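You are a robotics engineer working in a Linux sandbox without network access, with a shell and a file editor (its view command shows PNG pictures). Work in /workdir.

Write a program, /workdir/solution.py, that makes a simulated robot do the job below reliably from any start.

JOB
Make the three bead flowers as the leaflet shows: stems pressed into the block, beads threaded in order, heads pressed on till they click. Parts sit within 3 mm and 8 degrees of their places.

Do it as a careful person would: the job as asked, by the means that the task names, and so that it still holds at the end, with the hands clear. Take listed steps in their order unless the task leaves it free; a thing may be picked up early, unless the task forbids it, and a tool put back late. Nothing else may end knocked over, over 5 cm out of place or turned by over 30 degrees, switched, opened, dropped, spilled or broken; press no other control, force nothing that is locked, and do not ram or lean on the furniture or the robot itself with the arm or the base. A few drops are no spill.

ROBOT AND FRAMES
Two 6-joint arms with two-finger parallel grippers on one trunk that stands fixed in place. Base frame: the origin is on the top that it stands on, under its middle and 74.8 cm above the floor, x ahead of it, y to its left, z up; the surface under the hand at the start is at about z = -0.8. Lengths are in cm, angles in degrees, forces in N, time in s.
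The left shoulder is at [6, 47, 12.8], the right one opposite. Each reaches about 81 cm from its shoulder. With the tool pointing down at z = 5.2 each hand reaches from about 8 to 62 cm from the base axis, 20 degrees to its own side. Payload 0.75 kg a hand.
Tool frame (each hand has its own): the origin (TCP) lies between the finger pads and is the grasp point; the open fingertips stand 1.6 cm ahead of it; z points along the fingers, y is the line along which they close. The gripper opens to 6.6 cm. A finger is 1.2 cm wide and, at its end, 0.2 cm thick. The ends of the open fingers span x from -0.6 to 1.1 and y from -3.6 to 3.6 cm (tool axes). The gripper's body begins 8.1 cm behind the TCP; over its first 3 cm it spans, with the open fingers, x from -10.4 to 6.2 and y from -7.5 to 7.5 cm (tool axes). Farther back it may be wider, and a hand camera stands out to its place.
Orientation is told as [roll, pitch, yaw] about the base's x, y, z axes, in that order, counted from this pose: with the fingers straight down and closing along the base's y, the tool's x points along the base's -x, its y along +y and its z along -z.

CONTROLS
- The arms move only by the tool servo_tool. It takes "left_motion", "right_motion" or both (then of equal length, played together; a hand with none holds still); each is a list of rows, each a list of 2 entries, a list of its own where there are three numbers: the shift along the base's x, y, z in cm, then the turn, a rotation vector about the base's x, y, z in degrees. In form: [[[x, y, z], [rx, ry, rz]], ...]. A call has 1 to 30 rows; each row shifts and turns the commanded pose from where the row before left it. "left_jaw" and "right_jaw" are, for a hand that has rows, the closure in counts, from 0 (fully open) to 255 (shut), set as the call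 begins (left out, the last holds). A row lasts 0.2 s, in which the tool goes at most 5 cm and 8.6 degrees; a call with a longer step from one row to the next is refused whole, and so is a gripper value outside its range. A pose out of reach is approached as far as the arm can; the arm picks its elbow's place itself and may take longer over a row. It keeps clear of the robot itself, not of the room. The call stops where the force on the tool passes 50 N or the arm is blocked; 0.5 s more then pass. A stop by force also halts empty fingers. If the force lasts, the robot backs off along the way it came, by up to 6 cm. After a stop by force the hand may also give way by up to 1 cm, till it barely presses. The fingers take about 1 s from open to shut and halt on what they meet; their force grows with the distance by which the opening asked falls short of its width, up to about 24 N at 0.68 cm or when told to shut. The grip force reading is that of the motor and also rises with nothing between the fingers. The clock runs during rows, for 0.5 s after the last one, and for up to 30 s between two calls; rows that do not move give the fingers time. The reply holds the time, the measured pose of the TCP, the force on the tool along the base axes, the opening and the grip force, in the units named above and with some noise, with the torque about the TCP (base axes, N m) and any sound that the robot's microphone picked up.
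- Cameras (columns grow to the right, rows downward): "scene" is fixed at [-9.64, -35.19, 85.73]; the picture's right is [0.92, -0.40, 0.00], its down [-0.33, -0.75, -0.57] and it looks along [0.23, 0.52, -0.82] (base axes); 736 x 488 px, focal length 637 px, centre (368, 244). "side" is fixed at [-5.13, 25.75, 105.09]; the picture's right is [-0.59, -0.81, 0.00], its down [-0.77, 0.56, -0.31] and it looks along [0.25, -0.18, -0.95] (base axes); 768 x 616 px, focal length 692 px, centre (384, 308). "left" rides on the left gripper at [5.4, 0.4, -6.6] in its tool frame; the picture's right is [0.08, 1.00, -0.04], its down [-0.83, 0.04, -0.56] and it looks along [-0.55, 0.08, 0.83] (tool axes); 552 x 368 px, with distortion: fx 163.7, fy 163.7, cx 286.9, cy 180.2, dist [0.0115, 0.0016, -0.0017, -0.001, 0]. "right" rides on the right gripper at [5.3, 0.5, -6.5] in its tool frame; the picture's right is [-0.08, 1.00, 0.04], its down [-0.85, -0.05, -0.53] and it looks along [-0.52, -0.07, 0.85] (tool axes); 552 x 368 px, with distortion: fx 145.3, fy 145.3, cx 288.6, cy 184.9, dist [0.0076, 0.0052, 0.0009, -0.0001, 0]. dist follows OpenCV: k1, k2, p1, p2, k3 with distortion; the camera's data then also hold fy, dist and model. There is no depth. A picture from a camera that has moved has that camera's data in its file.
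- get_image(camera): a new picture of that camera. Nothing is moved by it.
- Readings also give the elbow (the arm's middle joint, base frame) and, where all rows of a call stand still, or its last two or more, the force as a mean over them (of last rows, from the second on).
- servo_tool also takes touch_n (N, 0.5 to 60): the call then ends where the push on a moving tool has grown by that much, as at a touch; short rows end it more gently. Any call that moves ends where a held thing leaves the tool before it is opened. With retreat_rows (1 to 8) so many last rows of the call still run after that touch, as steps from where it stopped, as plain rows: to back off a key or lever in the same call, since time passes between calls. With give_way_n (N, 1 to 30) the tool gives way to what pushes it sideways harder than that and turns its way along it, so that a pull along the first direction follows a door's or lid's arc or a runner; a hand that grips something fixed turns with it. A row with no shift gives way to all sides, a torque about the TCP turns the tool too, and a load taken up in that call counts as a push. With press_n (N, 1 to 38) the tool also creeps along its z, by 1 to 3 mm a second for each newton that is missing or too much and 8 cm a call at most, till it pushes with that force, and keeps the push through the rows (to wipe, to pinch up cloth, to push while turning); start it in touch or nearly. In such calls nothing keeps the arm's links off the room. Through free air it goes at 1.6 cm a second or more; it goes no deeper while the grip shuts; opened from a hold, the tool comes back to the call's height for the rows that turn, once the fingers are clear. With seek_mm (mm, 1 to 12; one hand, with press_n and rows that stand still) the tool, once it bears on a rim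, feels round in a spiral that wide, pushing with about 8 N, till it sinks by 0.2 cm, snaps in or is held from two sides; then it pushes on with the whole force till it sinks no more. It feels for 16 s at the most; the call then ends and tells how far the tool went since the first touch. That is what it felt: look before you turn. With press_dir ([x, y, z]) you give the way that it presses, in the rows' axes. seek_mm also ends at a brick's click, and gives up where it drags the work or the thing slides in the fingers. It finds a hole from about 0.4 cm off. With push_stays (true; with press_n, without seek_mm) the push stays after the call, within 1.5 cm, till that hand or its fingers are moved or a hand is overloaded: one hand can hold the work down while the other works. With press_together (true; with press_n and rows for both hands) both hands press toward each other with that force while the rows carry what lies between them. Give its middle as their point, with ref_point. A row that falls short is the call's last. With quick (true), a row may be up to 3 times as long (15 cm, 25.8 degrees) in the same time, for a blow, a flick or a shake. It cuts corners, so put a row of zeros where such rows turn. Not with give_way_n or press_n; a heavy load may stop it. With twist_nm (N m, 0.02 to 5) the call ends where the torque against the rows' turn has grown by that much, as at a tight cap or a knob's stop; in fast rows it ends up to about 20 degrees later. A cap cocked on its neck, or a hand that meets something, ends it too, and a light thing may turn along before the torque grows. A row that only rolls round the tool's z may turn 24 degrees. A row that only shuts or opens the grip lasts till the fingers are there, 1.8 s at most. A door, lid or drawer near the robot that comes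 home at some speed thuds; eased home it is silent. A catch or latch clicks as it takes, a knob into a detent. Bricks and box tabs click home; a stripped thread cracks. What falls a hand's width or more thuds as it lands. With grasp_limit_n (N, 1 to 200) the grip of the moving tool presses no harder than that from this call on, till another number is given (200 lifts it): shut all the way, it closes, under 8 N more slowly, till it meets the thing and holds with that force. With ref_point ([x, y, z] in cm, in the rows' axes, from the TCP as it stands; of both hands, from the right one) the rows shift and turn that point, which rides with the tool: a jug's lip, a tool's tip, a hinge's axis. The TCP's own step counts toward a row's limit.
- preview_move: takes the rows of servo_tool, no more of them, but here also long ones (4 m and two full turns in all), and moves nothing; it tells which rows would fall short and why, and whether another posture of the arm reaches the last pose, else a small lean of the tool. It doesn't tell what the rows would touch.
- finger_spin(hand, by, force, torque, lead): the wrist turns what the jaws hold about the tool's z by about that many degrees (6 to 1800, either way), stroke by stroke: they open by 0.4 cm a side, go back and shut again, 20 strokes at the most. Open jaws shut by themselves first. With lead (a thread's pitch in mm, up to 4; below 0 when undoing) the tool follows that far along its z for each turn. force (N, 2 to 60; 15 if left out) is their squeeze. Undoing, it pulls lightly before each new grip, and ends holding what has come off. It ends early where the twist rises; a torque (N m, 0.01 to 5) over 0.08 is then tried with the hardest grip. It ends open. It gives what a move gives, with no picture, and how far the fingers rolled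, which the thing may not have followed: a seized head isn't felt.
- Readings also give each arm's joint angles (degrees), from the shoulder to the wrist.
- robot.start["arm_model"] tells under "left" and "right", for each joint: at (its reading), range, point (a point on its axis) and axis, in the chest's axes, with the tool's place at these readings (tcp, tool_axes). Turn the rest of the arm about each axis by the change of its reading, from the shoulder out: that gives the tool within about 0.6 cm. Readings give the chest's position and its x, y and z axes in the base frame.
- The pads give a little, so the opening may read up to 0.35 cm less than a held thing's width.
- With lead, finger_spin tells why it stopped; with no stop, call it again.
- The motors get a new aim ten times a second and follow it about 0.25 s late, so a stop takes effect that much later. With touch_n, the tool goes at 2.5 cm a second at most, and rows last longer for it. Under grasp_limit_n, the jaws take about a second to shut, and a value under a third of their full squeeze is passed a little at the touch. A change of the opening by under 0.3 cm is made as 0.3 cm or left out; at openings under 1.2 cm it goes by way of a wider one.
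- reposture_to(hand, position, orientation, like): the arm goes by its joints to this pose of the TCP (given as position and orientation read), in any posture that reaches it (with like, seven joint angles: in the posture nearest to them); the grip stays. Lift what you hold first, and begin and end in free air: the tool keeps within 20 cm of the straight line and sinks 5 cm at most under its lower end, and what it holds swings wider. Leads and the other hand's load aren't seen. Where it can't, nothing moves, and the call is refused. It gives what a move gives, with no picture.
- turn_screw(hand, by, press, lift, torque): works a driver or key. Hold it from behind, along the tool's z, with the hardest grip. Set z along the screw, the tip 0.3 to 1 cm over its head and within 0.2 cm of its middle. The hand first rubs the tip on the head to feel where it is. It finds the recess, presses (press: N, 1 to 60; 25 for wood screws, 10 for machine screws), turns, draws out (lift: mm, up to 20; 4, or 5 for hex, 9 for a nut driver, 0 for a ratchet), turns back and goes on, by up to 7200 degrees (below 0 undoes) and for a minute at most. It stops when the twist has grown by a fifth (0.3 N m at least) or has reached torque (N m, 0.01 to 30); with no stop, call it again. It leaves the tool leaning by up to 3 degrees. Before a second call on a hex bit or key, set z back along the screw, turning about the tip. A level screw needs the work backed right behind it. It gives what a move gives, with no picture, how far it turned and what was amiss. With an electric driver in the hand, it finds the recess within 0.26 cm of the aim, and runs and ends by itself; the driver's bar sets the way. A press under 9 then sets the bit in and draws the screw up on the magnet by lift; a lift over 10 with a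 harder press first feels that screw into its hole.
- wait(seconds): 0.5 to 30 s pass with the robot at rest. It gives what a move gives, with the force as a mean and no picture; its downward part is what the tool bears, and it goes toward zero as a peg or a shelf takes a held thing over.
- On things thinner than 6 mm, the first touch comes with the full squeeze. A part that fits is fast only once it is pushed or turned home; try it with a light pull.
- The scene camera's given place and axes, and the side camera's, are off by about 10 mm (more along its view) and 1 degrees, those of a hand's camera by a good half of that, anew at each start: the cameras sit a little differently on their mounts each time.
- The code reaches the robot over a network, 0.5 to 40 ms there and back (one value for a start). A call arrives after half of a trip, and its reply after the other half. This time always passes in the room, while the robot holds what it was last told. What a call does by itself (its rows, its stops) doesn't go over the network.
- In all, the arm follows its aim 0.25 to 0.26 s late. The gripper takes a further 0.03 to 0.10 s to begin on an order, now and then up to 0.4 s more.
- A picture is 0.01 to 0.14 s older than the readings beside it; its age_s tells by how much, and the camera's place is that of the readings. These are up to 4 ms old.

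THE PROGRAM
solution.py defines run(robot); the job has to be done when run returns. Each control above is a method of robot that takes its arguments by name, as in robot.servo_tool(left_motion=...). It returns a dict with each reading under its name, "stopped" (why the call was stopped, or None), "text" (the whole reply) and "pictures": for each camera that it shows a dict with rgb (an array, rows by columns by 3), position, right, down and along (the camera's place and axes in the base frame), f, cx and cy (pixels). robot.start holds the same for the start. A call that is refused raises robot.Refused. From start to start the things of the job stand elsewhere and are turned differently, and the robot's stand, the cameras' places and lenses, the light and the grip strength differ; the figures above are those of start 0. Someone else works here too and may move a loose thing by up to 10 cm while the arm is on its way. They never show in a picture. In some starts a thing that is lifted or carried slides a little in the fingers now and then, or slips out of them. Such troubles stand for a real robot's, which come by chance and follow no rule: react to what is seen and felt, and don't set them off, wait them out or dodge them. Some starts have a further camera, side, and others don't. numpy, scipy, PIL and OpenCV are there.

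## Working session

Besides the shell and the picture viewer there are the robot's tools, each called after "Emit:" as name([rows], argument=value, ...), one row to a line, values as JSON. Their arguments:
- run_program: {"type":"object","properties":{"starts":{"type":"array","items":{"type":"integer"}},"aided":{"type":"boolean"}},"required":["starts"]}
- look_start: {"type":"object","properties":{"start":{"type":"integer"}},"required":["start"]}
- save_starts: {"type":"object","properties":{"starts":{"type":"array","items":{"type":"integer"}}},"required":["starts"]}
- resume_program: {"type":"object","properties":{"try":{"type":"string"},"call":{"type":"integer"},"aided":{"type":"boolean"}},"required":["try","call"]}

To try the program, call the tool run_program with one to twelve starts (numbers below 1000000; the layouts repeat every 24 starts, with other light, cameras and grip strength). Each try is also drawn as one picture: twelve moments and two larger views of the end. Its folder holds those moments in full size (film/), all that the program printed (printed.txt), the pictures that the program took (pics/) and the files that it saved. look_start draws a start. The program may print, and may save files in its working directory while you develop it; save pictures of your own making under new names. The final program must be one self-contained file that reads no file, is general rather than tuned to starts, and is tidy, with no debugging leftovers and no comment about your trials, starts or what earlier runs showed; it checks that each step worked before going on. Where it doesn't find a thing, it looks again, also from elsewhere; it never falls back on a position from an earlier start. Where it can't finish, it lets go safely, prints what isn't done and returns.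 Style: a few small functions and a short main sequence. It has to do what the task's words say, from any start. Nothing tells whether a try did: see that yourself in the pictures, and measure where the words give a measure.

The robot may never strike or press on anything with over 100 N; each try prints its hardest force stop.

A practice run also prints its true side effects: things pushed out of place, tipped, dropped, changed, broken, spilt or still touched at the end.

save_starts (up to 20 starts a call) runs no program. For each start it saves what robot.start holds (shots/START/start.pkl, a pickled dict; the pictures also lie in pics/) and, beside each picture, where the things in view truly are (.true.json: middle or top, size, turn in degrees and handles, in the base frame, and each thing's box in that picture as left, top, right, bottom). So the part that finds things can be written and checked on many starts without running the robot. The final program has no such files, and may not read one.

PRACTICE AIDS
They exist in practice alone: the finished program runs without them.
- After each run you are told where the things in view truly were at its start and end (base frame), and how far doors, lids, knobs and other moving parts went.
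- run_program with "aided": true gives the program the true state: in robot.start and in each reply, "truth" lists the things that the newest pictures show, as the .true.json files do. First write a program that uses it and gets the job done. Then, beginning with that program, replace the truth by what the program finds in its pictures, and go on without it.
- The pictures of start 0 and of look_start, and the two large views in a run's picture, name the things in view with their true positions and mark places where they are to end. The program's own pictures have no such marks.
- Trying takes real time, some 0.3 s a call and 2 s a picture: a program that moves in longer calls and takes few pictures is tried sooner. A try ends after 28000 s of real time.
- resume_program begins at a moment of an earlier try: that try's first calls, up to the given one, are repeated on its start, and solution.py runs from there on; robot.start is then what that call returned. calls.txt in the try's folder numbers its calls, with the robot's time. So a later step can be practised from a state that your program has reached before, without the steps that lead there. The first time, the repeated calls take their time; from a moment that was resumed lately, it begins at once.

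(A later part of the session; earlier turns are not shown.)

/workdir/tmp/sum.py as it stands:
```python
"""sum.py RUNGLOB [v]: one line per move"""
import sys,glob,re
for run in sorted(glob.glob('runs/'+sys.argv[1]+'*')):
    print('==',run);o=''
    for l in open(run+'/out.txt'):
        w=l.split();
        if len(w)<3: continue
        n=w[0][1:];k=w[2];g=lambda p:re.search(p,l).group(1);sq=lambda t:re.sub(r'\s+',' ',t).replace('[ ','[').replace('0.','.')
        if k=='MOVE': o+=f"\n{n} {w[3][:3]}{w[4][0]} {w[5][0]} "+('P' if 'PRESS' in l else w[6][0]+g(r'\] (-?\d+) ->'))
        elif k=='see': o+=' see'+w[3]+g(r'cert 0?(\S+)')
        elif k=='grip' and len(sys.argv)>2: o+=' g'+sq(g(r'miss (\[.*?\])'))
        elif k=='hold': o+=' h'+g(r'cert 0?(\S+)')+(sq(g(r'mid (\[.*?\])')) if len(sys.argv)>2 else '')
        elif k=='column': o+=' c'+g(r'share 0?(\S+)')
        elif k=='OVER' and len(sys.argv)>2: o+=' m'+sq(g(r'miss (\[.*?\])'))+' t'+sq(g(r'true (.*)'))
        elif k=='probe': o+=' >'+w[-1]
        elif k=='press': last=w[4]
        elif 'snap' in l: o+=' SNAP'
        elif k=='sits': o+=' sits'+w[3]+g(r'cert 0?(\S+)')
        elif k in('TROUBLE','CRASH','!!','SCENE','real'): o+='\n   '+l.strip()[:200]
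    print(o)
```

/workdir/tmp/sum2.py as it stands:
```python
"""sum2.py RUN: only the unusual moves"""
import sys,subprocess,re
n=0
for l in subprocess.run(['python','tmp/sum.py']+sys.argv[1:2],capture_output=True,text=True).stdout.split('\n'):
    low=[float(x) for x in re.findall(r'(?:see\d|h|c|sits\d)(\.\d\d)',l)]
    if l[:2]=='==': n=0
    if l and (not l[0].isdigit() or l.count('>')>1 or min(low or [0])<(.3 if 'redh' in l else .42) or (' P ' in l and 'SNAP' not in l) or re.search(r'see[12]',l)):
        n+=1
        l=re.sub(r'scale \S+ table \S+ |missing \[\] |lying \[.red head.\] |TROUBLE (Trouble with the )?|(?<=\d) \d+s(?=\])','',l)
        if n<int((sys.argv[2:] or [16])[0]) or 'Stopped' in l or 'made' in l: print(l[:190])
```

Emit:
run_program(starts=[96,97,98,100,101,102,103,104,106,107,118,119])

```text
start 96: the program ran to its end; ended at 1075 s after 1099 calls; force stops 0; side effects: none; picture: runs/031_start96/film.png
truly, at the start (base frame, cm): flower block middle [32.2, 12.3, 0.8], turned -107.0 degrees; round bead middle [21.5, -0.4, 0.3], turned 167.0 degrees; disc bead middle [13.6, 24.7, -0.2], turned -56.0 degrees; round bead middle [44.3, 11.0, 0.3], turned 152.0 degrees; cube bead middle [0.7, -9.6, 0.2], turned -97.0 degrees; round bead middle [24.9, -5.9, 0.3], turned -177.0 degrees; barrel bead middle [13.4, 11.3, 0.5], turned -71.0 degrees; disc bead middle [12.1, 32.5, -0.2], turned -151.0 degrees; round bead middle [16.1, -12.4, 0.3], turned 88.0 degrees; barrel bead middle [47.4, 20.3, 0.5], turned -8.0 degrees; round bead middle [14.4, 15.7, 0.3], turned 86.0 degrees; cube bead middle [29.2, 36.4, 0.2], turned 78.0 degrees; round bead middle [34.4, -19.0, 0.3], turned -108.0 degrees; short stem middle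 [45.5, 41.3, 4.4], turned -24.0 degrees; forget-me-not head middle [31.0, -3.0, 0.7], turned -91.0 degrees; long stem middle [50.4, 37.6, 6.7], turned -126.0 degrees
truly, at the end (base frame, cm): flower block middle [31.9, 12.0, 0.8], turned -108.0 degrees; round bead middle [31.9, 11.9, 5.5], turned -129.0 degrees; disc bead middle [31.9, 12.0, 9.8], turned -30.0 degrees; round bead middle [29.7, 5.2, 6.1], turned 159.0 degrees; cube bead middle [29.7, 5.2, 8.2], turned -136.0 degrees; round bead middle [29.7, 5.3, 10.2], turned 158.0 degrees; barrel bead middle [31.9, 11.9, 7.9], turned -42.0 degrees; disc bead middle [34.0, 18.7, 5.2], turned -132.0 degrees; round bead middle [31.9, 12.0, 11.4], turned 110.0 degrees; barrel bead middle [29.7, 5.3, 3.8], turned -58.0 degrees; round bead middle [34.0, 18.7, 6.8], turned 110.0 degrees; cube bead middle [31.9, 12.0, 3.5], turned 29.0 degrees; round bead middle [34.0, 18.7, 3.5], turned -141.0 degrees; short stem middle [34.0, 18.7, 4.8], turned 1.0 degrees; forget-me-not head middle [34.0, 18.7, 9.6], turned -51.0 degrees; long stem middle [31.9, 12.0, 7.1], turned -165.0 degrees

start 97: the program ran to its end; ended at 923 s after 969 calls; force stops 0; side effects: none; picture: runs/031_start97/film.png
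truly, at the start (base frame, cm): flower block middle [35.5, 9.1, 1.1], turned -101.0 degrees; round bead middle [27.0, -9.6, 0.5], turned -15.0 degrees; disc bead middle [25.7, 0.0, 0.1], turned -36.0 degrees; round bead middle [48.7, 23.0, 0.5], turned 5.0 degrees; cube bead middle [33.5, -16.0, 0.5], turned -13.0 degrees; round bead middle [13.3, 17.9, 0.5], turned -160.0 degrees; barrel bead middle [27.9, -15.9, 0.8], turned -102.0 degrees; disc bead middle [51.6, 55.1, 0.1], turned -91.0 degrees; round bead middle [45.6, 12.4, 0.5], turned 154.0 degrees; barrel bead middle [26.7, 25.2, 0.8], turned 25.0 degrees; round bead middle [31.1, 53.1, 0.5], turned -109.0 degrees; cube bead middle [41.9, -2.2, 0.5], turned -154.0 degrees; round bead middle [22.5, 17.9, 0.5], turned -20.0 degrees; short stem middle [42.4, 44.0, 4.5], turned 129.0 degrees; forget-me-not head middle [21.3, 36.1, 0.9], turned -173.0 degrees; long stem middle [47.4, 41.1, 6.8], turned -119.0 degrees
truly, at the end (base frame, cm): flower block middle [35.4, 9.2, 1.1], turned -101.0 degrees; round bead middle [34.0, 2.4, 10.3], turned -5.0 degrees; disc bead middle [35.5, 9.2, 9.9], turned -53.0 degrees; round bead middle [34.1, 2.4, 6.2], turned -9.0 degrees; cube bead middle [35.5, 9.2, 3.6], turned 127.0 degrees; round bead middle [35.4, 9.2, 5.6], turned -137.0 degrees; barrel bead middle [35.4, 9.2, 8.0], turned -51.0 degrees; disc bead middle [36.8, 16.0, 5.3], turned -24.0 degrees; round bead middle [35.5, 9.2, 11.5], turned 162.0 degrees; barrel bead middle [34.1, 2.3, 3.9], turned 2.0 degrees; round bead middle [36.8, 16.0, 6.9], turned -41.0 degrees; cube bead middle [34.1, 2.4, 8.3], turned 142.0 degrees; round bead middle [36.8, 16.0, 3.7], turned -19.0 degrees; short stem middle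 [36.8, 16.0, 5.0], turned 116.0 degrees; forget-me-not head middle [36.8, 16.0, 9.7], turned -152.0 degrees; long stem middle [35.4, 9.2, 7.2], turned -159.0 degrees

start 98: the program ran to its end; ended at 1111 s after 1166 calls; force stops 0; side effects: none; picture: runs/031_start98/film.png
truly, at the start (base frame, cm): flower block middle [29.8, 7.4, 1.2], turned 86.0 degrees; round bead middle [48.0, 35.5, 0.7], turned 52.0 degrees; disc bead middle [28.9, 23.5, 0.2], turned -7.0 degrees; round bead middle [30.6, -21.9, 0.7], turned 121.0 degrees; cube bead middle [38.8, 23.1, 0.6], turned 108.0 degrees; round bead middle [30.4, -11.5, 0.7], turned -14.0 degrees; barrel bead middle [16.7, 21.7, 0.9], turned -62.0 degrees; disc bead middle [21.3, 26.8, 0.2], turned 8.0 degrees; round bead middle [12.1, 11.6, 0.7], turned -12.0 degrees; barrel bead middle [8.4, 0.5, 0.9], turned -136.0 degrees; round bead middle [21.7, 13.3, 0.7], turned 90.0 degrees; cube bead middle [37.9, 13.2, 0.6], turned -154.0 degrees; round bead middle [12.8, -14.5, 0.7], turned 177.0 degrees; short stem middle [28.1, 45.8, 4.9], turned 124.0 degrees; forget-me-not head middle [40.0, 3.2, 1.1], turned 86.0 degrees; long stem middle [40.5, 42.9, 7.3], turned -103.0 degrees
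truly, at the end (base frame, cm): flower block middle [29.7, 7.8, 1.2], turned 86.0 degrees; round bead middle [29.1, 0.5, 4.0], turned -26.0 degrees; disc bead middle [29.2, 0.6, 5.7], turned -28.0 degrees; round bead middle [29.2, 0.6, 7.4], turned 148.0 degrees; cube bead middle [30.2, 15.1, 8.8], turned 125.0 degrees; round bead middle [29.7, 7.8, 6.1], turned -17.0 degrees; barrel bead middle [29.7, 7.8, 8.5], turned -90.0 degrees; disc bead middle [29.7, 7.8, 10.5], turned 24.0 degrees; round bead middle [29.7, 7.9, 12.2], turned 23.0 degrees; barrel bead middle [30.2, 15.0, 4.2], turned -133.0 degrees; round bead middle [30.2, 15.1, 6.7], turned -110.0 degrees; cube bead middle [29.7, 7.8, 3.9], turned 178.0 degrees; round bead middle [30.2, 15.1, 10.9], turned -139.0 degrees; short stem middle [29.2, 0.5, 5.3], turned 62.0 degrees; forget-me-not head middle [29.2, 0.5, 10.3], turned 57.0 degrees; long stem middle [29.7, 7.8, 7.7], turned -163.0 degrees

start 100: the program ran to its end; ended at 901 s after 906 calls; force stops 0; side effects: none; picture: runs/031_start100/film.png
truly, at the start (base frame, cm): flower block middle [24.2, 11.1, 1.2], turned 1.0 degrees; round bead middle [36.3, 55.5, 0.7], turned 165.0 degrees; disc bead middle [38.0, 1.9, 0.3], turned 169.0 degrees; round bead middle [30.8, -7.2, 0.7], turned -48.0 degrees; cube bead middle [40.8, 39.8, 0.7], turned 3.0 degrees; round bead middle [32.2, -1.8, 0.7], turned -133.0 degrees; barrel bead middle [26.9, -9.4, 1.0], turned 45.0 degrees; disc bead middle [26.2, 47.8, 0.3], turned -108.0 degrees; round bead middle [57.3, 49.1, 0.7], turned 83.0 degrees; barrel bead middle [22.1, 34.7, 1.0], turned -83.0 degrees; round bead middle [42.8, 11.3, 0.7], turned 4.0 degrees;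 cube bead middle [47.6, 38.3, 0.7], turned -33.0 degrees; round bead middle [44.0, -12.4, 0.7], turned -134.0 degrees; short stem middle [35.3, 48.5, 4.7], turned 34.0 degrees; forget-me-not head middle [34.1, -13.5, 1.1], turned -19.0 degrees; long stem middle [46.5, 45.4, 7.0], turned -105.0 degrees
truly, at the end (base frame, cm): flower block middle [23.9, 11.2, 1.2], turned 1.0 degrees; round bead middle [30.7, 11.4, 10.4], turned -175.0 degrees; disc bead middle [23.8, 11.3, 10.0], turned -162.0 degrees; round bead middle [17.0, 11.1, 7.1], turned 2.0 degrees; cube bead middle [30.7, 11.4, 8.4], turned 27.0 degrees; round bead middle [23.8, 11.2, 5.8], turned -109.0 degrees; barrel bead middle [23.8, 11.3, 8.1], turned 49.0 degrees; disc bead middle [16.9, 11.1, 5.5], turned -166.0 degrees; round bead middle [23.9, 11.3, 11.6], turned 1.0 degrees; barrel bead middle [30.8, 11.5, 4.1], turned -100.0 degrees; round bead middle [30.7, 11.4, 6.4], turned -9.0 degrees; cube bead middle [23.8, 11.3, 3.8], turned -144.0 degrees; round bead middle [17.0, 11.1, 3.8], turned -53.0 degrees; short stem middle [17.0, 11.1, 5.1], turned -37.0 degrees; forget-me-not head middle [17.0, 11.1, 9.8], turned -68.0 degrees; long stem middle [23.9, 11.2, 7.4], turned -164.0 degrees

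start 101: the program ran to its end; ended at 1058 s after 1052 calls; force stops 0; side effects: none; picture: runs/031_start101/film.png
truly, at the start (base frame, cm): flower block middle [27.0, 21.3, 1.1], turned -88.0 degrees; round bead middle [33.6, 3.7, 0.6], turned -115.0 degrees; disc bead middle [20.0, 35.6, 0.1], turned 165.0 degrees; round bead middle [36.0, 28.7, 0.6], turned 138.0 degrees; cube bead middle [21.1, 5.3, 0.5], turned 97.0 degrees; round bead middle [40.6, 28.8, 0.6], turned 37.0 degrees; barrel bead middle [10.3, 32.1, 0.8], turned -6.0 degrees; disc bead middle [52.9, 50.6, 0.1], turned 87.0 degrees; round bead middle [25.7, 38.0, 0.6], turned -5.0 degrees; barrel bead middle [35.4, 15.4, 0.8], turned -159.0 degrees; round bead middle [9.1, 15.8, 0.6], turned 141.0 degrees; cube bead middle [9.4, -12.4, 0.5], turned -174.0 degrees; round bead middle [41.8, 3.5, 0.6], turned 114.0 degrees; short stem middle [29.8, 57.8, 4.8], turned 89.0 degrees; forget-me-not head middle [42.5, 11.8, 1.0], turned 98.0 degrees; long stem middle [35.7, 60.1, 7.2], turned -68.0 degrees
truly, at the end (base frame, cm): flower block middle [26.9, 21.3, 1.1], turned -88.0 degrees; round bead middle [26.6, 28.5, 3.9], turned -109.0 degrees; disc bead middle [26.6, 28.5, 5.6], turned -139.0 degrees; round bead middle [26.6, 28.5, 7.3], turned 122.0 degrees; cube bead middle [26.9, 21.3, 3.8], turned 132.0 degrees; round bead middle [27.2, 14.1, 10.8], turned 10.0 degrees; barrel bead middle [27.0, 21.2, 8.4], turned 68.0 degrees; disc bead middle [27.0, 21.2, 10.3], turned -39.0 degrees; round bead middle [26.9, 21.2, 12.0], turned -27.0 degrees; barrel bead middle [27.3, 14.0, 4.1], turned 135.0 degrees; round bead middle [27.3, 14.0, 6.6], turned 168.0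 degrees; cube bead middle [27.2, 14.0, 8.7], turned -147.0 degrees; round bead middle [27.0, 21.2, 5.9], turned 108.0 degrees; short stem middle [26.6, 28.5, 5.2], turned 70.0 degrees; forget-me-not head middle [26.6, 28.5, 10.2], turned 76.0 degrees; long stem middle [26.9, 21.3, 7.6], turned -62.0 degrees

start 102: the program ran to its end; ended at 1189 s after 1188 calls; force stops 0; side effects: none; picture: runs/031_start102/film.png
truly, at the start (base frame, cm): flower block middle [29.5, 16.5, 1.3], turned 162.0 degrees; round bead middle [56.2, 38.2, 0.7], turned -53.0 degrees; disc bead middle [11.9, 1.0, 0.3], turned 31.0 degrees; round bead middle [27.0, 42.1, 0.7], turned -93.0 degrees; cube bead middle [31.3, -15.0, 0.7], turned 156.0 degrees; round bead middle [35.9, -6.4, 0.7], turned 144.0 degrees; barrel bead middle [11.1, 35.0, 1.0], turned 50.0 degrees; disc bead middle [19.8, 32.8, 0.3], turned -178.0 degrees; round bead middle [19.0, -7.5, 0.7], turned -146.0 degrees; barrel bead middle [26.1, 1.8, 1.0], turned -36.0 degrees; round bead middle [10.5, -4.1, 0.7], turned -2.0 degrees; cube bead middle [42.7, -12.7, 0.7], turned 79.0 degrees; round bead middle [34.2, -10.9, 0.7], turned -171.0 degrees; short stem middle [31.4, 54.6, 5.0], turned 105.0 degrees; forget-me-not head middle [43.7, 27.2, 1.2], turned -10.0 degrees; long stem middle [37.2, 52.6, 7.5], turned -108.0 degrees
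truly, at the end (base frame, cm): flower block middle [34.7, 15.9, 1.3], turned 161.0 degrees; round bead middle [34.6, 15.9, 6.2], turned -164.0 degrees; disc bead middle [41.6, 13.5, 5.8], turned -108.0 degrees; round bead middle [27.8, 18.3, 6.9], turned -123.0 degrees; cube bead middle [34.7, 15.8, 4.1], turned -135.0 degrees; round bead middle [41.7, 13.5, 4.1], turned 89.0 degrees; barrel bead middle [34.6, 15.9, 8.7], turned 17.0 degrees; disc bead middle [34.6, 15.8, 10.7], turned 149.0 degrees; round bead middle [34.6, 15.9, 12.4], turned -124.0 degrees; barrel bead middle [27.7, 18.2, 4.4], turned -31.0 degrees; round bead middle [41.7, 13.5, 7.6], turned 28.0 degrees; cube bead middle [27.8, 18.3, 9.0], turned -152.0 degrees; round bead middle [27.8, 18.3, 11.2], turned -156.0 degrees; short stem middle [41.7, 13.4, 5.5], turned 96.0 degrees; forget-me-not head middle [41.7, 13.4, 10.5], turned -17.0 degrees; long stem middle [34.7, 15.9, 7.9], turned -107.0 degrees

start 103: the program ran to its end; ended at 1259 s after 1248 calls; force stops 0; side effects: none; picture: runs/031_start103/film.png
truly, at the start (base frame, cm): flower block middle [33.6, 4.7, 0.9], turned -12.0 degrees; round bead middle [40.9, -4.4, 0.4], turned 43.0 degrees; disc bead middle [17.1, 21.4, 0.0], turned 73.0 degrees; round bead middle [35.1, -11.8, 0.4], turned 132.0 degrees; cube bead middle [39.1, 20.7, 0.4], turned -10.0 degrees; round bead middle [21.7, 28.2, 0.4], turned 18.0 degrees; barrel bead middle [29.3, -17.0, 0.7], turned 20.0 degrees; disc bead middle [50.7, 46.1, 0.0], turned 52.0 degrees; round bead middle [30.2, -7.9, 0.4], turned 141.0 degrees; barrel bead middle [18.6, 8.2, 0.7], turned 37.0 degrees; round bead middle [27.1, -4.8, 0.4], turned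 -129.0 degrees; cube bead middle [38.4, -19.6, 0.4], turned -128.0 degrees; round bead middle [26.0, 17.7, 0.4], turned 8.0 degrees; short stem middle [43.3, 34.6, 4.3], turned 89.0 degrees; forget-me-not head middle [53.3, -22.3, 0.8], turned -50.0 degrees; long stem middle [54.5, 34.9, 6.5], turned -88.0 degrees
truly, at the end (base frame, cm): flower block middle [33.2, 4.7, 0.9], turned -12.0 degrees; round bead middle [39.6, 3.3, 9.8], turned 35.0 degrees; disc bead middle [33.2, 4.7, 9.3], turned 72.0 degrees; round bead middle [26.7, 6.0, 6.5], turned 151.0 degrees; cube bead middle [33.3, 4.7, 3.4], turned -62.0 degrees; round bead middle [26.8, 6.0, 3.4], turned 27.0 degrees; barrel bead middle [33.2, 4.7, 7.5], turned 39.0 degrees; disc bead middle [26.8, 6.0, 5.0], turned 62.0 degrees; round bead middle [33.2, 4.7, 10.9], turned 140.0 degrees; barrel bead middle [39.7, 3.3, 3.7], turned 70.0 degrees; round bead middle [39.6, 3.3, 5.9], turned -120.0 degrees; cube bead middle [39.6, 3.3, 7.8], turned -123.0 degrees; round bead middle [33.2, 4.7, 5.3], turned 20.0 degrees; short stem middle [26.7, 6.1, 4.7], turned 51.0 degrees; forget-me-not head middle [26.7, 6.1, 9.2], turned -66.0 degrees; long stem middle [33.2, 4.7, 6.8], turned -130.0 degrees

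start 104: the program ran to its end; ended at 923 s after 953 calls; force stops 0; side effects: none; picture: runs/031_start104/film.png
truly, at the start (base frame, cm): flower block middle [27.0, 20.6, 1.4], turned 166.0 degrees; round bead middle [21.5, 11.3, 0.8], turned 34.0 degrees; disc bead middle [34.4, -11.7, 0.3], turned 23.0 degrees; round bead middle [48.7, 38.2, 0.8], turned 70.0 degrees; cube bead middle [50.1, 27.4, 0.8], turned 70.0 degrees; round bead middle [26.1, 6.4, 0.8], turned -100.0 degrees; barrel bead middle [26.9, 11.4, 1.1], turned 0.0 degrees; disc bead middle [37.6, 33.2, 0.3], turned -108.0 degrees; round bead middle [26.7, 29.1, 0.8], turned -39.0 degrees; barrel bead middle [43.7, 11.0, 1.1], turned -122.0 degrees; round bead middle [34.1, -7.1, 0.8], turned 117.0 degrees; cube bead middle [15.2, 8.9, 0.8], turned -6.0 degrees; round bead middle [32.5, -3.2, 0.8], turned -111.0 degrees; short stem middle [49.1, 46.6, 5.2], turned -58.0 degrees; forget-me-not head middle [44.1, 1.7, 1.3], turned -154.0 degrees; long stem middle [55.2, 44.8, 7.7], turned -106.0 degrees
truly, at the end (base frame, cm): flower block middle [27.9, 22.4, 1.4], turned 150.0 degrees; round bead middle [21.4, 26.2, 11.5], turned 16.0 degrees; disc bead middle [27.9, 22.4, 11.0], turned 42.0 degrees; round bead middle [34.3, 18.7, 7.8], turned -19.0 degrees; cube bead middle [27.8, 22.4, 4.2], turned 43.0 degrees; round bead middle [27.8, 22.5, 6.4], turned -74.0 degrees; barrel bead middle [27.8, 22.5, 8.9], turned 12.0 degrees; disc bead middle [34.4, 18.7, 6.0], turned -116.0 degrees; round bead middle [27.9, 22.4, 12.7], turned -46.0 degrees; barrel bead middle [21.4, 26.2, 4.5], turned -123.0 degrees; round bead middle [21.4, 26.2, 7.1], turned 133.0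 degrees; cube bead middle [21.3, 26.1, 9.3], turned 34.0 degrees; round bead middle [34.4, 18.7, 4.3], turned -75.0 degrees; short stem middle [34.4, 18.7, 5.7], turned -136.0 degrees; forget-me-not head middle [34.4, 18.7, 10.8], turned -135.0 degrees; long stem middle [27.9, 22.4, 8.1], turned 178.0 degrees

start 106: the program ran to its end; ended at 944 s after 1002 calls; force stops 0; side effects: none; picture: runs/031_start106/film.png
truly, at the start (base frame, cm): flower block middle [32.9, 19.2, 1.1], turned -106.0 degrees; round bead middle [44.8, 15.5, 0.5], turned -51.0 degrees; disc bead middle [25.1, -12.9, 0.1], turned 160.0 degrees; round bead middle [18.4, 33.0, 0.5], turned 78.0 degrees; cube bead middle [41.9, -12.0, 0.5], turned 25.0 degrees; round bead middle [14.0, 8.8, 0.5], turned 103.0 degrees; barrel bead middle [8.8, -7.5, 0.8], turned 163.0 degrees; disc bead middle [44.2, 31.0, 0.1], turned 87.0 degrees; round bead middle [44.6, 8.4, 0.5], turned -163.0 degrees; barrel bead middle [36.7, -0.6, 0.8], turned -104.0 degrees; round bead middle [19.0, 22.7, 0.5], turned -178.0 degrees; cube bead middle [36.9, 54.0, 0.5], turned -177.0 degrees; round bead middle [26.8, 0.2, 0.5], turned 89.0 degrees; short stem middle [36.0, 45.7, 4.5], turned 4.0 degrees; forget-me-not head middle [33.1, 35.1, 0.9], turned -102.0 degrees; long stem middle [41.4, 44.1, 6.7], turned -105.0 degrees
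truly, at the end (base frame, cm): flower block middle [32.7, 19.5, 1.1], turned -106.0 degrees; round bead middle [34.6, 26.0, 3.6], turned -59.0 degrees; disc bead middle [32.7, 19.5, 9.7], turned -163.0 degrees; round bead middle [34.6, 26.0, 6.8], turned 144.0 degrees; cube bead middle [32.7, 19.5, 3.6], turned 36.0 degrees; round bead middle [30.8, 13.0, 10.1], turned 128.0 degrees; barrel bead middle [32.7, 19.5, 7.8], turned -172.0 degrees; disc bead middle [34.6, 26.0, 5.2], turned 103.0 degrees; round bead middle [32.7, 19.5, 11.3], turned -155.0 degrees; barrel bead middle [30.9, 13.0, 3.9], turned -98.0 degrees; round bead middle [30.9, 12.9, 6.2], turned -165.0 degrees; cube bead middle [30.9, 13.0, 8.1], turned -164.0 degrees; round bead middle [32.7, 19.5, 5.6], turned 165.0 degrees; forget-me-not head middle [34.6, 26.0, 9.5], turned -128.0 degrees; long stem middle [32.7, 19.5, 7.1], turned -144.0 degrees; tulip head middle [32.7, 19.5, 14.8], turned -20.0 degrees

start 107: the program ran to its end; ended at 1247 s after 1217 calls; force stops 0; side effects: none; picture: runs/031_start107/film.png
truly, at the start (base frame, cm): flower block middle [29.1, 20.8, 1.1], turned -83.0 degrees; round bead middle [32.0, 3.1, 0.5], turned -142.0 degrees; disc bead middle [24.9, -11.6, 0.0], turned -150.0 degrees; round bead middle [25.8, 37.7, 0.5], turned -47.0 degrees; cube bead middle [53.3, -0.5, 0.5], turned 36.0 degrees; round bead middle [14.9, 13.5, 0.5], turned -40.0 degrees; barrel bead middle [15.8, -12.5, 0.8], turned 4.0 degrees; disc bead middle [32.5, 57.6, 0.0], turned -5.0 degrees; round bead middle [14.6, 23.6, 0.5], turned 22.0 degrees; barrel bead middle [38.5, 39.1, 0.8], turned -107.0 degrees; round bead middle [40.7, 28.0, 0.5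], turned -132.0 degrees; cube bead middle [37.0, 19.2, 0.5], turned -30.0 degrees; round bead middle [26.2, -0.3, 0.5], turned 158.0 degrees; short stem middle [36.2, 48.0, 4.7], turned 31.0 degrees; forget-me-not head middle [20.8, 3.0, 0.9], turned 141.0 degrees; long stem middle [47.6, 52.9, 7.1], turned -66.0 degrees
truly, at the end (base frame, cm): flower block middle [30.0, 15.6, 1.1], turned -93.0 degrees; round bead middle [29.5, 8.5, 10.6], turned -42.0 degrees; disc bead middle [30.0, 15.7, 10.2], turned -123.0 degrees; round bead middle [29.6, 8.5, 6.4], turned -41.0 degrees; cube bead middle [29.6, 8.5, 8.5], turned 106.0 degrees; round bead middle [30.4, 22.7, 3.8], turned -20.0 degrees; barrel bead middle [30.0, 15.6, 8.2], turned 11.0 degrees; disc bead middle [30.3, 22.7, 5.5], turned -21.0 degrees; round bead middle [30.0, 15.6, 11.9], turned 55.0 degrees; barrel bead middle [29.6, 8.5, 4.0], turned -86.0 degrees; round bead middle [30.3, 22.7, 7.1], turned -177.0 degrees; cube bead middle [29.9, 15.7, 3.7], turned -75.0 degrees; round bead middle [30.0, 15.6, 5.8], turned -42.0 degrees; short stem middle [30.4, 22.8, 5.1], turned -17.0 degrees; forget-me-not head middle [30.4, 22.8, 10.0], turned -144.0 degrees; long stem middle [30.0, 15.6, 7.5], turned -132.0 degrees

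start 118: the program ran to its end; ended at 1046 s after 898 calls; force stops 0; side effects: none; picture: runs/031_start118/film.png
truly, at the start (base frame, cm): flower block middle [28.3, 26.2, 1.6], turned -85.0 degrees; round bead middle [10.7, 32.8, 1.0], turned -6.0 degrees; disc bead middle [6.7, 24.1, 0.6], turned -140.0 degrees; round bead middle [31.7, -0.1, 1.0], turned 7.0 degrees; cube bead middle [17.4, 1.0, 1.0], turned -65.0 degrees; round bead middle [12.3, 18.2, 1.0], turned 89.0 degrees; barrel bead middle [18.1, 8.2, 1.3], turned 154.0 degrees; disc bead middle [29.5, 42.9, 0.6], turned -101.0 degrees; round bead middle [29.2, 11.7, 1.0], turned -53.0 degrees; barrel bead middle [4.6, 30.8, 1.3], turned -178.0 degrees; round bead middle [37.0, 28.3, 1.0], turned -74.0 degrees; cube bead middle [15.7, 29.4, 1.0], turned -140.0 degrees; round bead middle [15.8, 37.3, 1.0], turned 30.0 degrees; short stem middle [22.7, 62.0, 5.0], turned 100.0 degrees; forget-me-not head middle [25.8, 49.0, 1.4], turned -114.0 degrees; long stem middle [34.3, 61.1, 7.3], turned -94.0 degrees
truly, at the end (base frame, cm): flower block middle [28.3, 26.1, 1.6], turned -85.0 degrees; round bead middle [28.3, 26.1, 6.2], turned -5.0 degrees; disc bead middle [27.7, 33.0, 7.0], turned -103.0 degrees; round bead middle [28.9, 19.1, 8.1], turned 27.0 degrees; cube bead middle [28.9, 19.2, 6.1], turned -26.0 degrees; round bead middle [27.6, 32.9, 5.3], turned 113.0 degrees; barrel bead middle [28.9, 19.2, 10.4], turned 178.0 degrees; disc bead middle [27.7, 32.9, 3.7], turned -100.0 degrees; round bead middle [28.3, 26.1, 4.2], turned -41.0 degrees; barrel bead middle [4.6, 30.8, 1.3], turned -178.0 degrees; round bead middle [28.3, 26.1, 8.3], turned -6.0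 degrees; cube bead middle [28.9, 19.1, 4.1], turned -136.0 degrees; round bead middle [15.8, 37.3, 1.0], turned 30.0 degrees; short stem middle [27.7, 33.0, 5.4], turned 54.0 degrees; forget-me-not head middle [25.8, 49.0, 1.4], turned -114.0 degrees; long stem middle [28.3, 26.1, 7.7], turned -176.0 degrees

start 119: the program ran to its end; ended at 1398 s after 1173 calls; force stops 0; side effects: none; picture: runs/031_start119/film.png
truly, at the start (base frame, cm): flower block middle [38.4, 15.2, 1.4], turned -99.0 degrees; round bead middle [28.8, 13.5, 0.8], turned -58.0 degrees; disc bead middle [35.7, 31.7, 0.4], turned 141.0 degrees; round bead middle [19.0, 6.9, 0.8], turned -92.0 degrees; cube bead middle [14.9, 9.5, 0.8], turned -4.0 degrees; round bead middle [29.0, 7.8, 0.8], turned -141.0 degrees; barrel bead middle [56.6, 44.3, 1.1], turned -4.0 degrees; disc bead middle [59.6, 32.3, 0.4], turned 155.0 degrees; round bead middle [25.6, 45.4, 0.8], turned -11.0 degrees; barrel bead middle [30.4, 21.0, 1.1], turned -87.0 degrees; round bead middle [23.5, 36.2, 0.8], turned 114.0 degrees; cube bead middle [28.7, -7.1, 0.8], turned 146.0 degrees; round bead middle [46.6, -15.0, 0.8], turned -51.0 degrees; short stem middle [45.6, 49.6, 4.9], turned 153.0 degrees; forget-me-not head middle [42.5, -6.1, 1.2], turned 127.0 degrees; long stem middle [50.7, 46.9, 7.1], turned -117.0 degrees
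truly, at the end (base frame, cm): flower block middle [39.7, 27.1, 1.4], turned -100.0 degrees; round bead middle [38.4, 20.3, 10.6], turned -37.0 degrees; disc bead middle [39.6, 27.2, 10.2], turned 177.0 degrees; round bead middle [38.4, 20.3, 6.6], turned -57.0 degrees; cube bead middle [38.5, 20.2, 8.6], turned 50.0 degrees; round bead middle [39.6, 27.1, 6.0], turned -111.0 degrees; barrel bead middle [39.7, 27.1, 8.3], turned -9.0 degrees; disc bead middle [40.9, 34.0, 5.6], turned 11.0 degrees; round bead middle [39.7, 27.1, 11.8], turned -54.0 degrees; barrel bead middle [38.4, 20.3, 4.2], turned -81.0 degrees; round bead middle [40.9, 33.9, 7.2], turned 154.0 degrees; cube bead middle [39.7, 27.2, 4.0], turned 144.0 degrees; round bead middle [40.9, 34.0, 4.0], turned 60.0 degrees; short stem middle [40.9, 34.0, 5.3], turned 124.0 degrees; forget-me-not head middle [50.3, -0.1, 2.1], turned 49.0 degrees; long stem middle [39.7, 27.1, 7.6], turned -146.0 degrees
```

```bash
cd /workdir; python tmp/sum2.py 031 12
```

```text
== runs/031_start100
   [46] SCENE [0, 0, 0]
46 yels l m0 see3.80 h.92 c.76 >-0.17/6 h.92 c.75 >-1.82/-0
   [904] The three flowers are made.
   [906] real time 1199.35 cpu 53.64
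== runs/031_start101
   [46] SCENE [0, 0, 0]
   [275] orange bead: the fingers have no good hold of the orange bead
   [321] SCENE [2, 1, 1]
703 orab l m-20 see2.75 h.55 c.62 >-1.54/0 sits3.95
   [902]    !! ['stopped: stopped in row 6 (left hand): the held thing left the tool; the commanded pose is now the measured one', 'stopped in row 6 (left hand): the held thing left the tool
   [902] red head: stopped in row 6 (left hand): the held thing left the tool; the commanded pose is now the measured one
905 redh l P sits3.10 c.74 sits3.14
   [912] red head: the red head is not on its flower
   [958] red head: the block was not found
   [1003] red head: the block was not found
   [1050] Stopped: the red head could not be handled. Not mounted: red head.
== runs/031_start102
   [46] SCENE [0, 0, 0]
46 yels l m0 see3.77 h.95 c.88 >-0.12/6 h.96 c.87 >-1.75/1
271 orab l m0 see3.77 h.64 c.88 >-1.21/5 h.66 c.11
   [312] orange bead: the block is no longer where it was
   [353] SCENE lying ['orange bead', 'red head'] [2, 1, 1]
448 teab l m0 see3.73 h.75 c.81 >-0.51/6 h.74 c.84 >-0.22/5 h.74 c.84 >-1.43/1 sits3.73
591 purb l m0 see3.82 h.65 c.68 >-0.46/6 h.65 c.73 >-0.37/9 h.63 c.71 >-0.62/9 h.62 c.73 >-1.52/-1 sits3.68
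883 orab r s50 see3.27
   [897] orange bead: the fingers have no good hold of the orange bead
   [944] SCENE [4, 4, 5]
   [1186] The three flowers are made.
== runs/031_start103
   [46] SCENE [0, 0, 0]
46 yels l m0 see3.76 h.88 c.66 >-0.14/8 h.91 c.66 >-1.67/0
158 oras l P c.92 sits3.81
   [182] orange stem: the orange stem is not on its flower
   [228] SCENE [1, 0, 0]
266 oras l P c.93 sits3.77
   [290] orange stem: the orange stem is not on its flower
   [334] SCENE [1, 0, 0]
334 oras l m20 see3.84 h.96 c.96 >-0.12/8 h.96 c.96 >-1.58/0
390 oras l P c.93 sits3.77
   [1246] The three flowers are made.
== runs/031_start104
   [46] SCENE [0, 0, 0]
340 teab l m0 see3.79 h.62 c.18
   [361] teal bead: the block is no longer where it was
   [406] SCENE missing ['teal bead'] [4, 1, 1]
   [951] The three flowers are made.
   [953] real time 1255.00 cpu 73.53
== runs/031_start106
   [46] SCENE [0, 0, 0]
46 yels l m0 see3.74 h.92 c.96 >-0.07/6 h.92 c.96 >-1.85/1
276 orab l m0 see3.73 h.63 c.93 >-0.03/7 h.69 c.92 >-1.65/1 sits3.85
460 purb l m-20 see3.83 h.30 c.72 >-1.37/-1 sits3.78
613 greb l m0 see3.91 h.65 c.66 >-0.04/5 h.57 c.67 >-0.05/7 h.59 c.70 >-0.10/8 h.64 c.65 >-0.03/8 h.62 c.67 >-1.09/6 h.62 c.67 >-1.18/4 sits3.87
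   [1000] The three flowers are made.
   [1002] real time 1313.12 cpu 47.90
== runs/031_start107
   [46] SCENE [0, 0, 0]
46 yels l m0 see3.80 h.96 c.91 >-0.12/7 h.96 c.87 >-1.82/0
493 greb l m0 see3.72 h.60 c.74 >-0.76/6 h.58 c.74 >-0.02/5 h.61 c.74 >-0.03/7 h.61 c.78 >0.09/5 h.60 c.76 >-0.97/8 h.56 c.03
   [598] green bead: the block is no longer where it was
   [639] green bead: the block was not found
   [686] SCENE missing ['green bead'] [4, 1, 4]
   [690]    !! ['stopped: stopped in row 3 (left hand): the held thing left the tool; the commanded pose is now the measured one', 'stopped in row 3 (left hand): the held thing left the tool
   [690] green bead: stopped in row 3 (left hand): the held thing left the tool; the commanded pose is now the measured one
   [736] SCENE [4, 1, 4]
   [751] green bead: the fingers have no good hold of the green bead
   [1215] The three flowers are made.
== runs/031_start118
   [46] SCENE missing ['teal bead'] [0, 0, 0]
72 yels l m0 see3.76 h.93 c.97 >-0.06/8 h.90 c.96 >-1.89/-0
474 pinb l m0 see3.76 h.55 c.59 >0.11/8 h.71 c.56 >-1.48/1 sits3.85
702 greb l m20
   [708]    !! ["left hand out of reach, approached as far as the arm can: row 1 (row 1: the arm would meet the robot's body; short by 0.5 cm and 0.0 degrees)"]
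   [708] green bead: the robot is in its own way
   [752] SCENE missing ['red head'] lying [] [4, 4, 5]
752 greb l m20
   [754]    !! ["left hand out of reach, approached as far as the arm can: row 24 (row 24: the arm would meet the robot's body; short by 1.0 cm and 8.0 degrees)"]
   [754] green bead: the robot is in its own way
   [896] Stopped: the green bead could not be handled. Not mounted: white head, green bead, teal bead, blue head, red head.
== runs/031_start119
   [46] SCENE [0, 0, 0]
236 greb l m0 see3.90 h.75 c.13
   [260] green bead: the block is no longer where it was
   [305] SCENE missing ['green bead'] [1, 1, 1]
359 orab l m-30 see3.88 h.79 c.37
   [382] orange bead: the block is no longer where it was
   [427] SCENE missing ['orange bead'] [2, 1, 1]
437 orab l m0 see3.82 h.58 c.90 >-0.06/7 h.72 c.91 >-1.50/1 sits3.89
   [841] orange bead: the orange bead is not in sight
   [887] SCENE [4, 4, 5]
   [1171] Stopped: the blue head could not be handled. Not mounted: blue head, red head, white head.
== runs/031_start96
   [46] SCENE [0, 0, 0]
46 yels l m0 see3.76 h.89 c.91 >-0.06/6 h.92 c.94 >-0.09/8 h.95 c.93 >-1.84/1
137 oras l m0 see3.84 h.93 c.72 >-0.18/6 h.97 c.85 >-1.59/-0
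   [438] teal bead: the fingers have no good hold of the teal bead
   [484] SCENE [4, 1, 1]
569 purb r m-20 see3.66 h.73 c.78 >-0.27/9 h.72 c.76 >-1.22/0 sits3.82
   [1097] The three flowers are made.
   [1099] real time 1432.42 cpu 66.60
== runs/031_start97
   [46] SCENE [0, 0, 0]
105 oras l m10 see3.80 h.94 c.95 >-0.25/7 h.92 c.95 >-1.38/0
179 gres l m0 see3.75 h.95 c.96 >-0.01/9 h.96 c.96 >-0.08/9 h.95 c.96 >-1.60/-1
   [967] The three flowers are made.
   [969] real time 1173.62 cpu 50.51
== runs/031_start98
   [46] SCENE [0, 0, 0]
46 yels l m10 see3.81 h.94 c.95 >-0.14/10 h.93 c.96 >-0.14/8 h.95 c.96 >-0.22/7 h.95 c.95 >-0.17/8 h.95 c.96 >-0.28/5 h.93 c.95 >-0.31/5 h.93 c.96 >-1.84/-1
270 gres l m0 see3.85 h.94 c.96 >-0.03/6 h.94 c.96 >-0.09/5 h.95 c.96 >-0.07/5 h.95 c.96 >0.02/8 h.95 c.96 >-0.07/5 h.95 c.96 >-0.08/8 h.95 c.96 >-1.71/1
   [745] purple bead: the fingers have no good hold of the purple bead
   [789] SCENE [4, 1, 5]
   [1164] The three flowers are made.
   [1166] real time 1475.40 cpu 60.39
```

```bash
cd /workdir && cat > tmp/l.sh <<'EOF'
#!/bin/bash
# l.sh RUN lo hi : log lines between two calls
awk -v lo=$2 -v hi=$3 '{n=substr($1,2)+0} n>=lo&&n<=hi' runs/$1/out.txt | grep -v "True \[\|False \[" | sed 's/ err \[nan nan nan\] None//; s/ true None//; s/; the commanded pose is now.*//; s/  */ /g' | cut -c1-${4:-170}
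EOF
chmod +x tmp/l.sh; tmp/l.sh 031_start101 260 275; tmp/l.sh 031_start101 321 336; tmp/l.sh 031_start101 850 1003; echo; tmp/l.sh 031_start96 424 438;  tmp/l.sh 031_start96 484 498; echo; tmp/l.sh 031_start98 730 745; tmp/l.sh 031_start98 789 803
```

```text
[262 269s] sits 3 moved [-0.05 0.03 0.1 ] lean 0.24 cert 0.78
[262 269s] MOVE orange bead left mount 2.88 [19.85 35.42 1.39] -10 -> [26.28 28. 10.1 ] -10
[269 275s] see 3 moved [0.07 0. 0.12] lean 0.03 cert 0.79
[275 281s] grip miss [ 0. 0.02 -0.18] gap 0.00 3.10 push 0.90
[275 281s] TROUBLE Trouble with the orange bead: the fingers have no good hold of the orange bead
[321 337s] block 0.88
[321 337s] SCENE scale 1.03 table -0.59 missing [] lying ['red head'] [2, 1, 1]
[321 337s] MOVE orange bead left mount 5.87 [20.22 40.71 1.44] -20 -> [26.68 29.13 10.1 ] -20
[329 353s] see 3 moved [0.04 0.01 0.12] lean 0.02 cert 0.78
[335 359s] grip miss [-0.02 -0.01 -0.04] gap 2.96 3.10 push 6.80
[853 815s] OVER (0, 0) col [ 0.05 -0.01] miss [0.03 0.01 0.35]
[857 818s] probe -0.12/-1 -0.35/0 -0.71/-0 -0.92/-0
[858 819s] press 6 9.40 [-0. 0.02 0.24]
[859 820s] !! ['heard: snap']
[859 820s] press 11 11.40 [-0.11 0.04 0.17]
[860 821s] in [-0.07 -0.05 0.18] push -3.60 gap 4.42
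[862 823s] MOVE red head left shift 12.71 [35.16 38.86 1.87] -20 -> [35.28 38.51 3.22] 58
[870 834s] see 3 moved [ 0.02 -0.01 -0.03] lean 78.15 cert 0.83
[876 840s] grip miss [ 0.01 0.03 -0.04] gap 3.36 3.42 push 4.10
[880 845s] hold 1 mid [ 0.1 0.02 -0.08] turn [ 0.1 1.2 -0.1] cert 0.64
[885 850s] put [ 0.1 -0.14 0.01] push 7.30 gap 3.36
[887 852s] MOVE red head left mount 1.51 [35.35 38.85 3.37] 0 -> [26.73 20.99 17.35] -1
[894 861s] see 3 moved [-0.04 0.08 0.11] lean 1.59 cert 0.70
[900 867s] grip miss [-0. -0.05 -0.11] gap 3.28 3.41 push 2.20
[902 871s] !! ['stopped: stopped in row 6 (left hand): the held thing left the tool
[902 871s] TROUBLE Trouble with the red head: stopped in row 6 (left hand): the held thing left the tool
[905 874s] MOVE red head left shift 0.87 PRESS -> [26.74 20.99 20.18] 0
[912 879s] sits 3 moved [-0.11 0.19 -0.04] lean 0.45 cert 0.10
[912 879s] column [-0.01 -0.02 0.05] lean [ 0.2 -0. ] share 0.74 [0.8 0. 0.6 1. 0.5]
[912 879s] sits 3 moved [-0.33 0.22 -0.06] lean 0.18 cert 0.14
[912 879s] TROUBLE Trouble with the red head: the red head is not on its flower
[958 937s] block 0.05
[958 937s] TROUBLE Trouble with the red head: the block was not found
[1003 994s] block 0.11
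[1003 994s] TROUBLE Trouble with the red head: the block was not found

[425 414s] sits 3 moved [ 0.06 0.02 -0.11] lean 0.33 cert 0.89
[425 414s] MOVE teal bead left mount 3.23 [47.95 20.43 1.52] 10 -> [30.82 5.5 9.22] 10
[432 420s] see 3 moved [ 0.04 -0.04 -0.01] lean 0.21 cert 0.50
[438 426s] grip miss [-0.06 0.18 -0.07] gap 0.00 1.98 push 0.20
[438 426s] TROUBLE Trouble with the teal bead: the fingers have no good hold of the teal bead
[484 482s] block 0.85
[484 482s] SCENE scale 1.01 table -0.97 missing [] lying ['red head'] [4, 1, 1]
[484 482s] MOVE teal bead left mount 3.01 [49.42 29.42 1.5 ] 0 -> [31.05 5.38 9.18] 0
[492 496s] see 3 moved [ 0.05 0.01 -0.11] lean 0.11 cert 0.75
[498 502s] grip miss [ 0.01 -0.04 -0.21] gap 1.85 1.98 push 5.70

[732 672s] sits 3 moved [-0.05 0.03 0.03] lean 0.24 cert 0.85
[732 672s] MOVE purple bead left mount 3.75 [38.25 13.09 1.47] -10 -> [29.19 6.98 9.39] -10
[739 679s] see 3 moved [-0.01 0.04 0.01] lean 0.12 cert 0.64
[745 685s] grip miss [-0.01 -0.03 -0.09] gap 0.00 2.03 push 2.50
[745 685s] TROUBLE Trouble with the purple bead: the fingers have no good hold of the purple bead
[789 739s] block 0.78
[789 739s] SCENE scale 1.04 table -0.58 missing [] lying ['red head'] [4, 1, 5]
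[789 739s] MOVE purple bead left mount 4.22 [46.16 10.63 1.62] 10 -> [29.59 7.43 9.49] 10
[797 752s] see 3 moved [ 0.02 -0. -0.06] lean 0.08 cert 0.88
[803 758s] grip miss [-0.08 -0.1 -0.24] gap 1.90 2.03 push 3.10
```

```bash
cd /workdir && tmp/l.sh 031_start103 145 182; echo; tmp/l.sh 031_start103 228 242;  tmp/l.sh 031_start103 258 290;  tmp/l.sh 031_start103 380 415; echo; tmp/l.sh 031_start102 285 372; grep "^\[353.*orange" runs/031_start102/out.txt
```

```text
[148 165s] OVER (0, 0) col [0.01 0.01] miss [-0.02 -0.01 0.06]
[155 170s] probe -0.15/-2 -0.40/-1 -0.66/-2 -0.91/-0 -1.17/0 -1.38/-1 -1.62/-1
[156 171s] in [ 0.11 -0.11 0.35] push 1.00 gap 0.44
[158 174s] MOVE orange stem left shift 2.48 PRESS -> [39.57 3.12 14.06] 10
[165 179s] column [ 0. -0. 0.03] lean [0. 0.] share 0.92 [1. 0.9]
[165 179s] sits 3 moved [0.03 0.09 0.01] lean 0.78 cert 0.81
[173 187s] press 6 2.30 [-0.13 0.24 0.09]
[174 188s] press 11 11.40 [-0.18 0.25 0.08]
[175 188s] press 16 18.10 [-0.18 0.27 0.08]
[176 189s] press 21 16.40 [-0.23 0.33 0.09]
[177 190s] press 26 22.30 [-0.24 0.33 0.08]
[178 191s] press 31 25.40 [-0.25 0.32 0.08]
[179 192s] press 36 27.10 [-0.25 0.31 0.08]
[180 193s] press 41 34.10 [-0.27 0.31 0.08]
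[182 195s] TROUBLE Trouble with the orange stem: the orange stem is not on its flower

[228 252s] block 0.86
[228 252s] SCENE scale 0.95 table -0.73 missing [] lying ['red head'] [1, 0, 0]
[228 252s] MOVE orange stem left mount 3.60 [39.78 2.98 10.93] 10 -> [39.65 3.02 11.11] 11
[236 270s] see 3 moved [0. 0.03 0.05] lean 1.45 cert 0.83
[242 276s] grip miss [-0.04 0. 0. ] gap 0.41 0.60 push 2.20
[263 292s] probe -0.13/0 -0.36/-0 -0.67/-0 -0.91/-0 -1.16/-1 -1.57/-1 -1.72/-0
[264 293s] in [ 0.05 -0.04 0.13] push 0.80 gap 0.44
[266 295s] MOVE orange stem left shift 2.49 PRESS -> [39.55 3.14 14.15] 10
[273 300s] column [ 0.02 -0.02 -0.07] lean [-0. 0.] share 0.93 [1. 0.9]
[273 300s] sits 3 moved [ 0.05 -0.01 -0.03] lean 0.28 cert 0.77
[281 308s] press 6 7.50 [-0.06 0.03 0.13]
[282 309s] press 11 14.20 [-0.14 0.24 0.1 ]
[283 310s] press 16 17.40 [-0.23 0.3 0.09]
[284 310s] press 21 19.30 [-0.24 0.33 0.08]
[285 311s] press 26 27.40 [-0.24 0.33 0.08]
[286 312s] press 31 24.00 [-0.24 0.33 0.07]
[287 313s] press 36 32.00 [-0.25 0.32 0.07]
[288 314s] press 41 33.50 [-0.26 0.32 0.07]
[290 316s] TROUBLE Trouble with the orange stem: the orange stem is not on its flower
[380 423s] OVER (-0.1, 0) col [ 0. -0.01] miss [0.11 0.01 0.62]
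[387 428s] probe 0.29/-1 -0.09/-1 -0.27/0 -0.73/-1 -0.98/-1 -1.32/-1 -1.58/0
[388 429s] in [ 0.04 -0.01 0.33] push 1.60 gap 0.44
[390 432s] MOVE orange stem left shift 2.43 PRESS -> [39.49 3.21 14.1 ] 10
[397 437s] column [ 0.02 0.07 -0.05] lean [ 0. -0.] share 0.93 [1. 0.9]
[397 437s] sits 3 moved [0.04 0.03 0.03] lean 0.52 cert 0.77
[405 445s] press 6 2.30 [-0.25 0.19 0.13]
[406 446s] press 11 11.20 [-0.21 0.26 0.13]
[407 447s] press 16 15.60 [-0.23 0.28 0.12]
[408 448s] press 21 18.00 [-0.23 0.27 0.12]
[409 449s] press 26 22.80 [-0.23 0.27 0.11]
[410 450s] press 31 28.70 [-0.24 0.27 0.11]
[411 451s] press 36 31.80 [-0.24 0.27 0.11]
[412 452s] press 41 35.90 [-0.25 0.26 0.1 ]
[414 454s] TROUBLE Trouble with the orange stem: the orange stem is not on its flower

[292 299s] hold 3 mid [ 0.08 0.01 -0.03] turn [0.6 1.4 0. ] cert 0.64
[292 299s] column [-0.02 0. -0.01] lean [ 0.2 -0.5] share 0.88 [0.9 0. 0.9 0.7]
[298 303s] OVER (0, 0) col [0.01 0.02] miss [ 0.01 -0.1 0.51]
[304 308s] probe 0.17/0 -0.10/1 -0.21/3 -0.79/0 -1.06/1 -1.21/5
[312 314s] hold 3 mid [ 0.02 0.02 -0.12] turn [ 0.2 -0.9 -0. ] cert 0.66
[312 314s] column [-0.34 -0.08 0.03] lean [-0. 0.] share 0.11 [0. 0. 0.3 0.1]
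[312 314s] TROUBLE Trouble with the orange bead: the block is no longer where it was
[353 366s] block 0.86
[353 366s] SCENE scale 1.06 table -0.31 missing [] lying ['orange bead', 'red head'] [2, 1, 1]
[353 366s] MOVE orange bead left shift 2.79 [29.81 45.1 25.71] 0 -> [15.43 19.24 1.44] 0
[356 386s] hold 1 mid [-0. -0.02 -0.01] turn [-0.1 -0.2 -0. ] cert 0.70
[361 391s] put [ 0.02 -0.13 0.08] push 12.90 gap 2.84
[363 393s] MOVE orange bead left mount 1.55 [15.66 19.1 1.63] 0 -> [42.01 12.92 10.63] 0
[370 398s] see 3 moved [-0.01 -0.02 0.09] lean 0.46 cert 0.72
[353 366s]    orange bead True [19.37 32.72 -0.3 ] 0.82 1.14
[353 366s]    orange bead True [ 20.47 -20.82  -0.24] 0.33 0.65
[353 366s]    orange bead True [ 13.51 -20.2    0.73] 0.33 0.39
[353 366s]    orange bead True [11.16 35.29  0.24] 0.30 0.37
[353 366s]    orange bead True [11.   37.62 -0.4 ] 0.33 0.36
[353 366s]    orange bead True [ 22.04 -20.54   0.83] 0.42 0.33
[353 366s]    orange bead False [ 20.84 -21.5    1.18] 0.37 0.80
[353 366s]    orange bead False [ 22.37 -20.56   0.91] 0.53 0.67
[353 366s]    orange bead False [ 18.19 -29.29   1.45] 0.43 0.62
[353 366s]    orange bead False [ 11.93 -17.65   1.44] 0.45 0.60
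[353 366s]    orange bead False [ 13.59 -16.83   1.27] 0.43 0.49
[353 366s]    orange bead False [ 14.73 -22.44   1.22] 0.32 0.41
[353 366s]    orange bead False [  9.25 -30.06   1.02] 0.31 0.31
[353 366s] SCENE scale 1.06 table -0.31 missing [] lying ['orange bead', 'red head'] [2, 1, 1]
[353 366s] MOVE orange bead left shift 2.79 [29.81 45.1  25.71] 0 -> [15.43 19.24  1.44] 0
```

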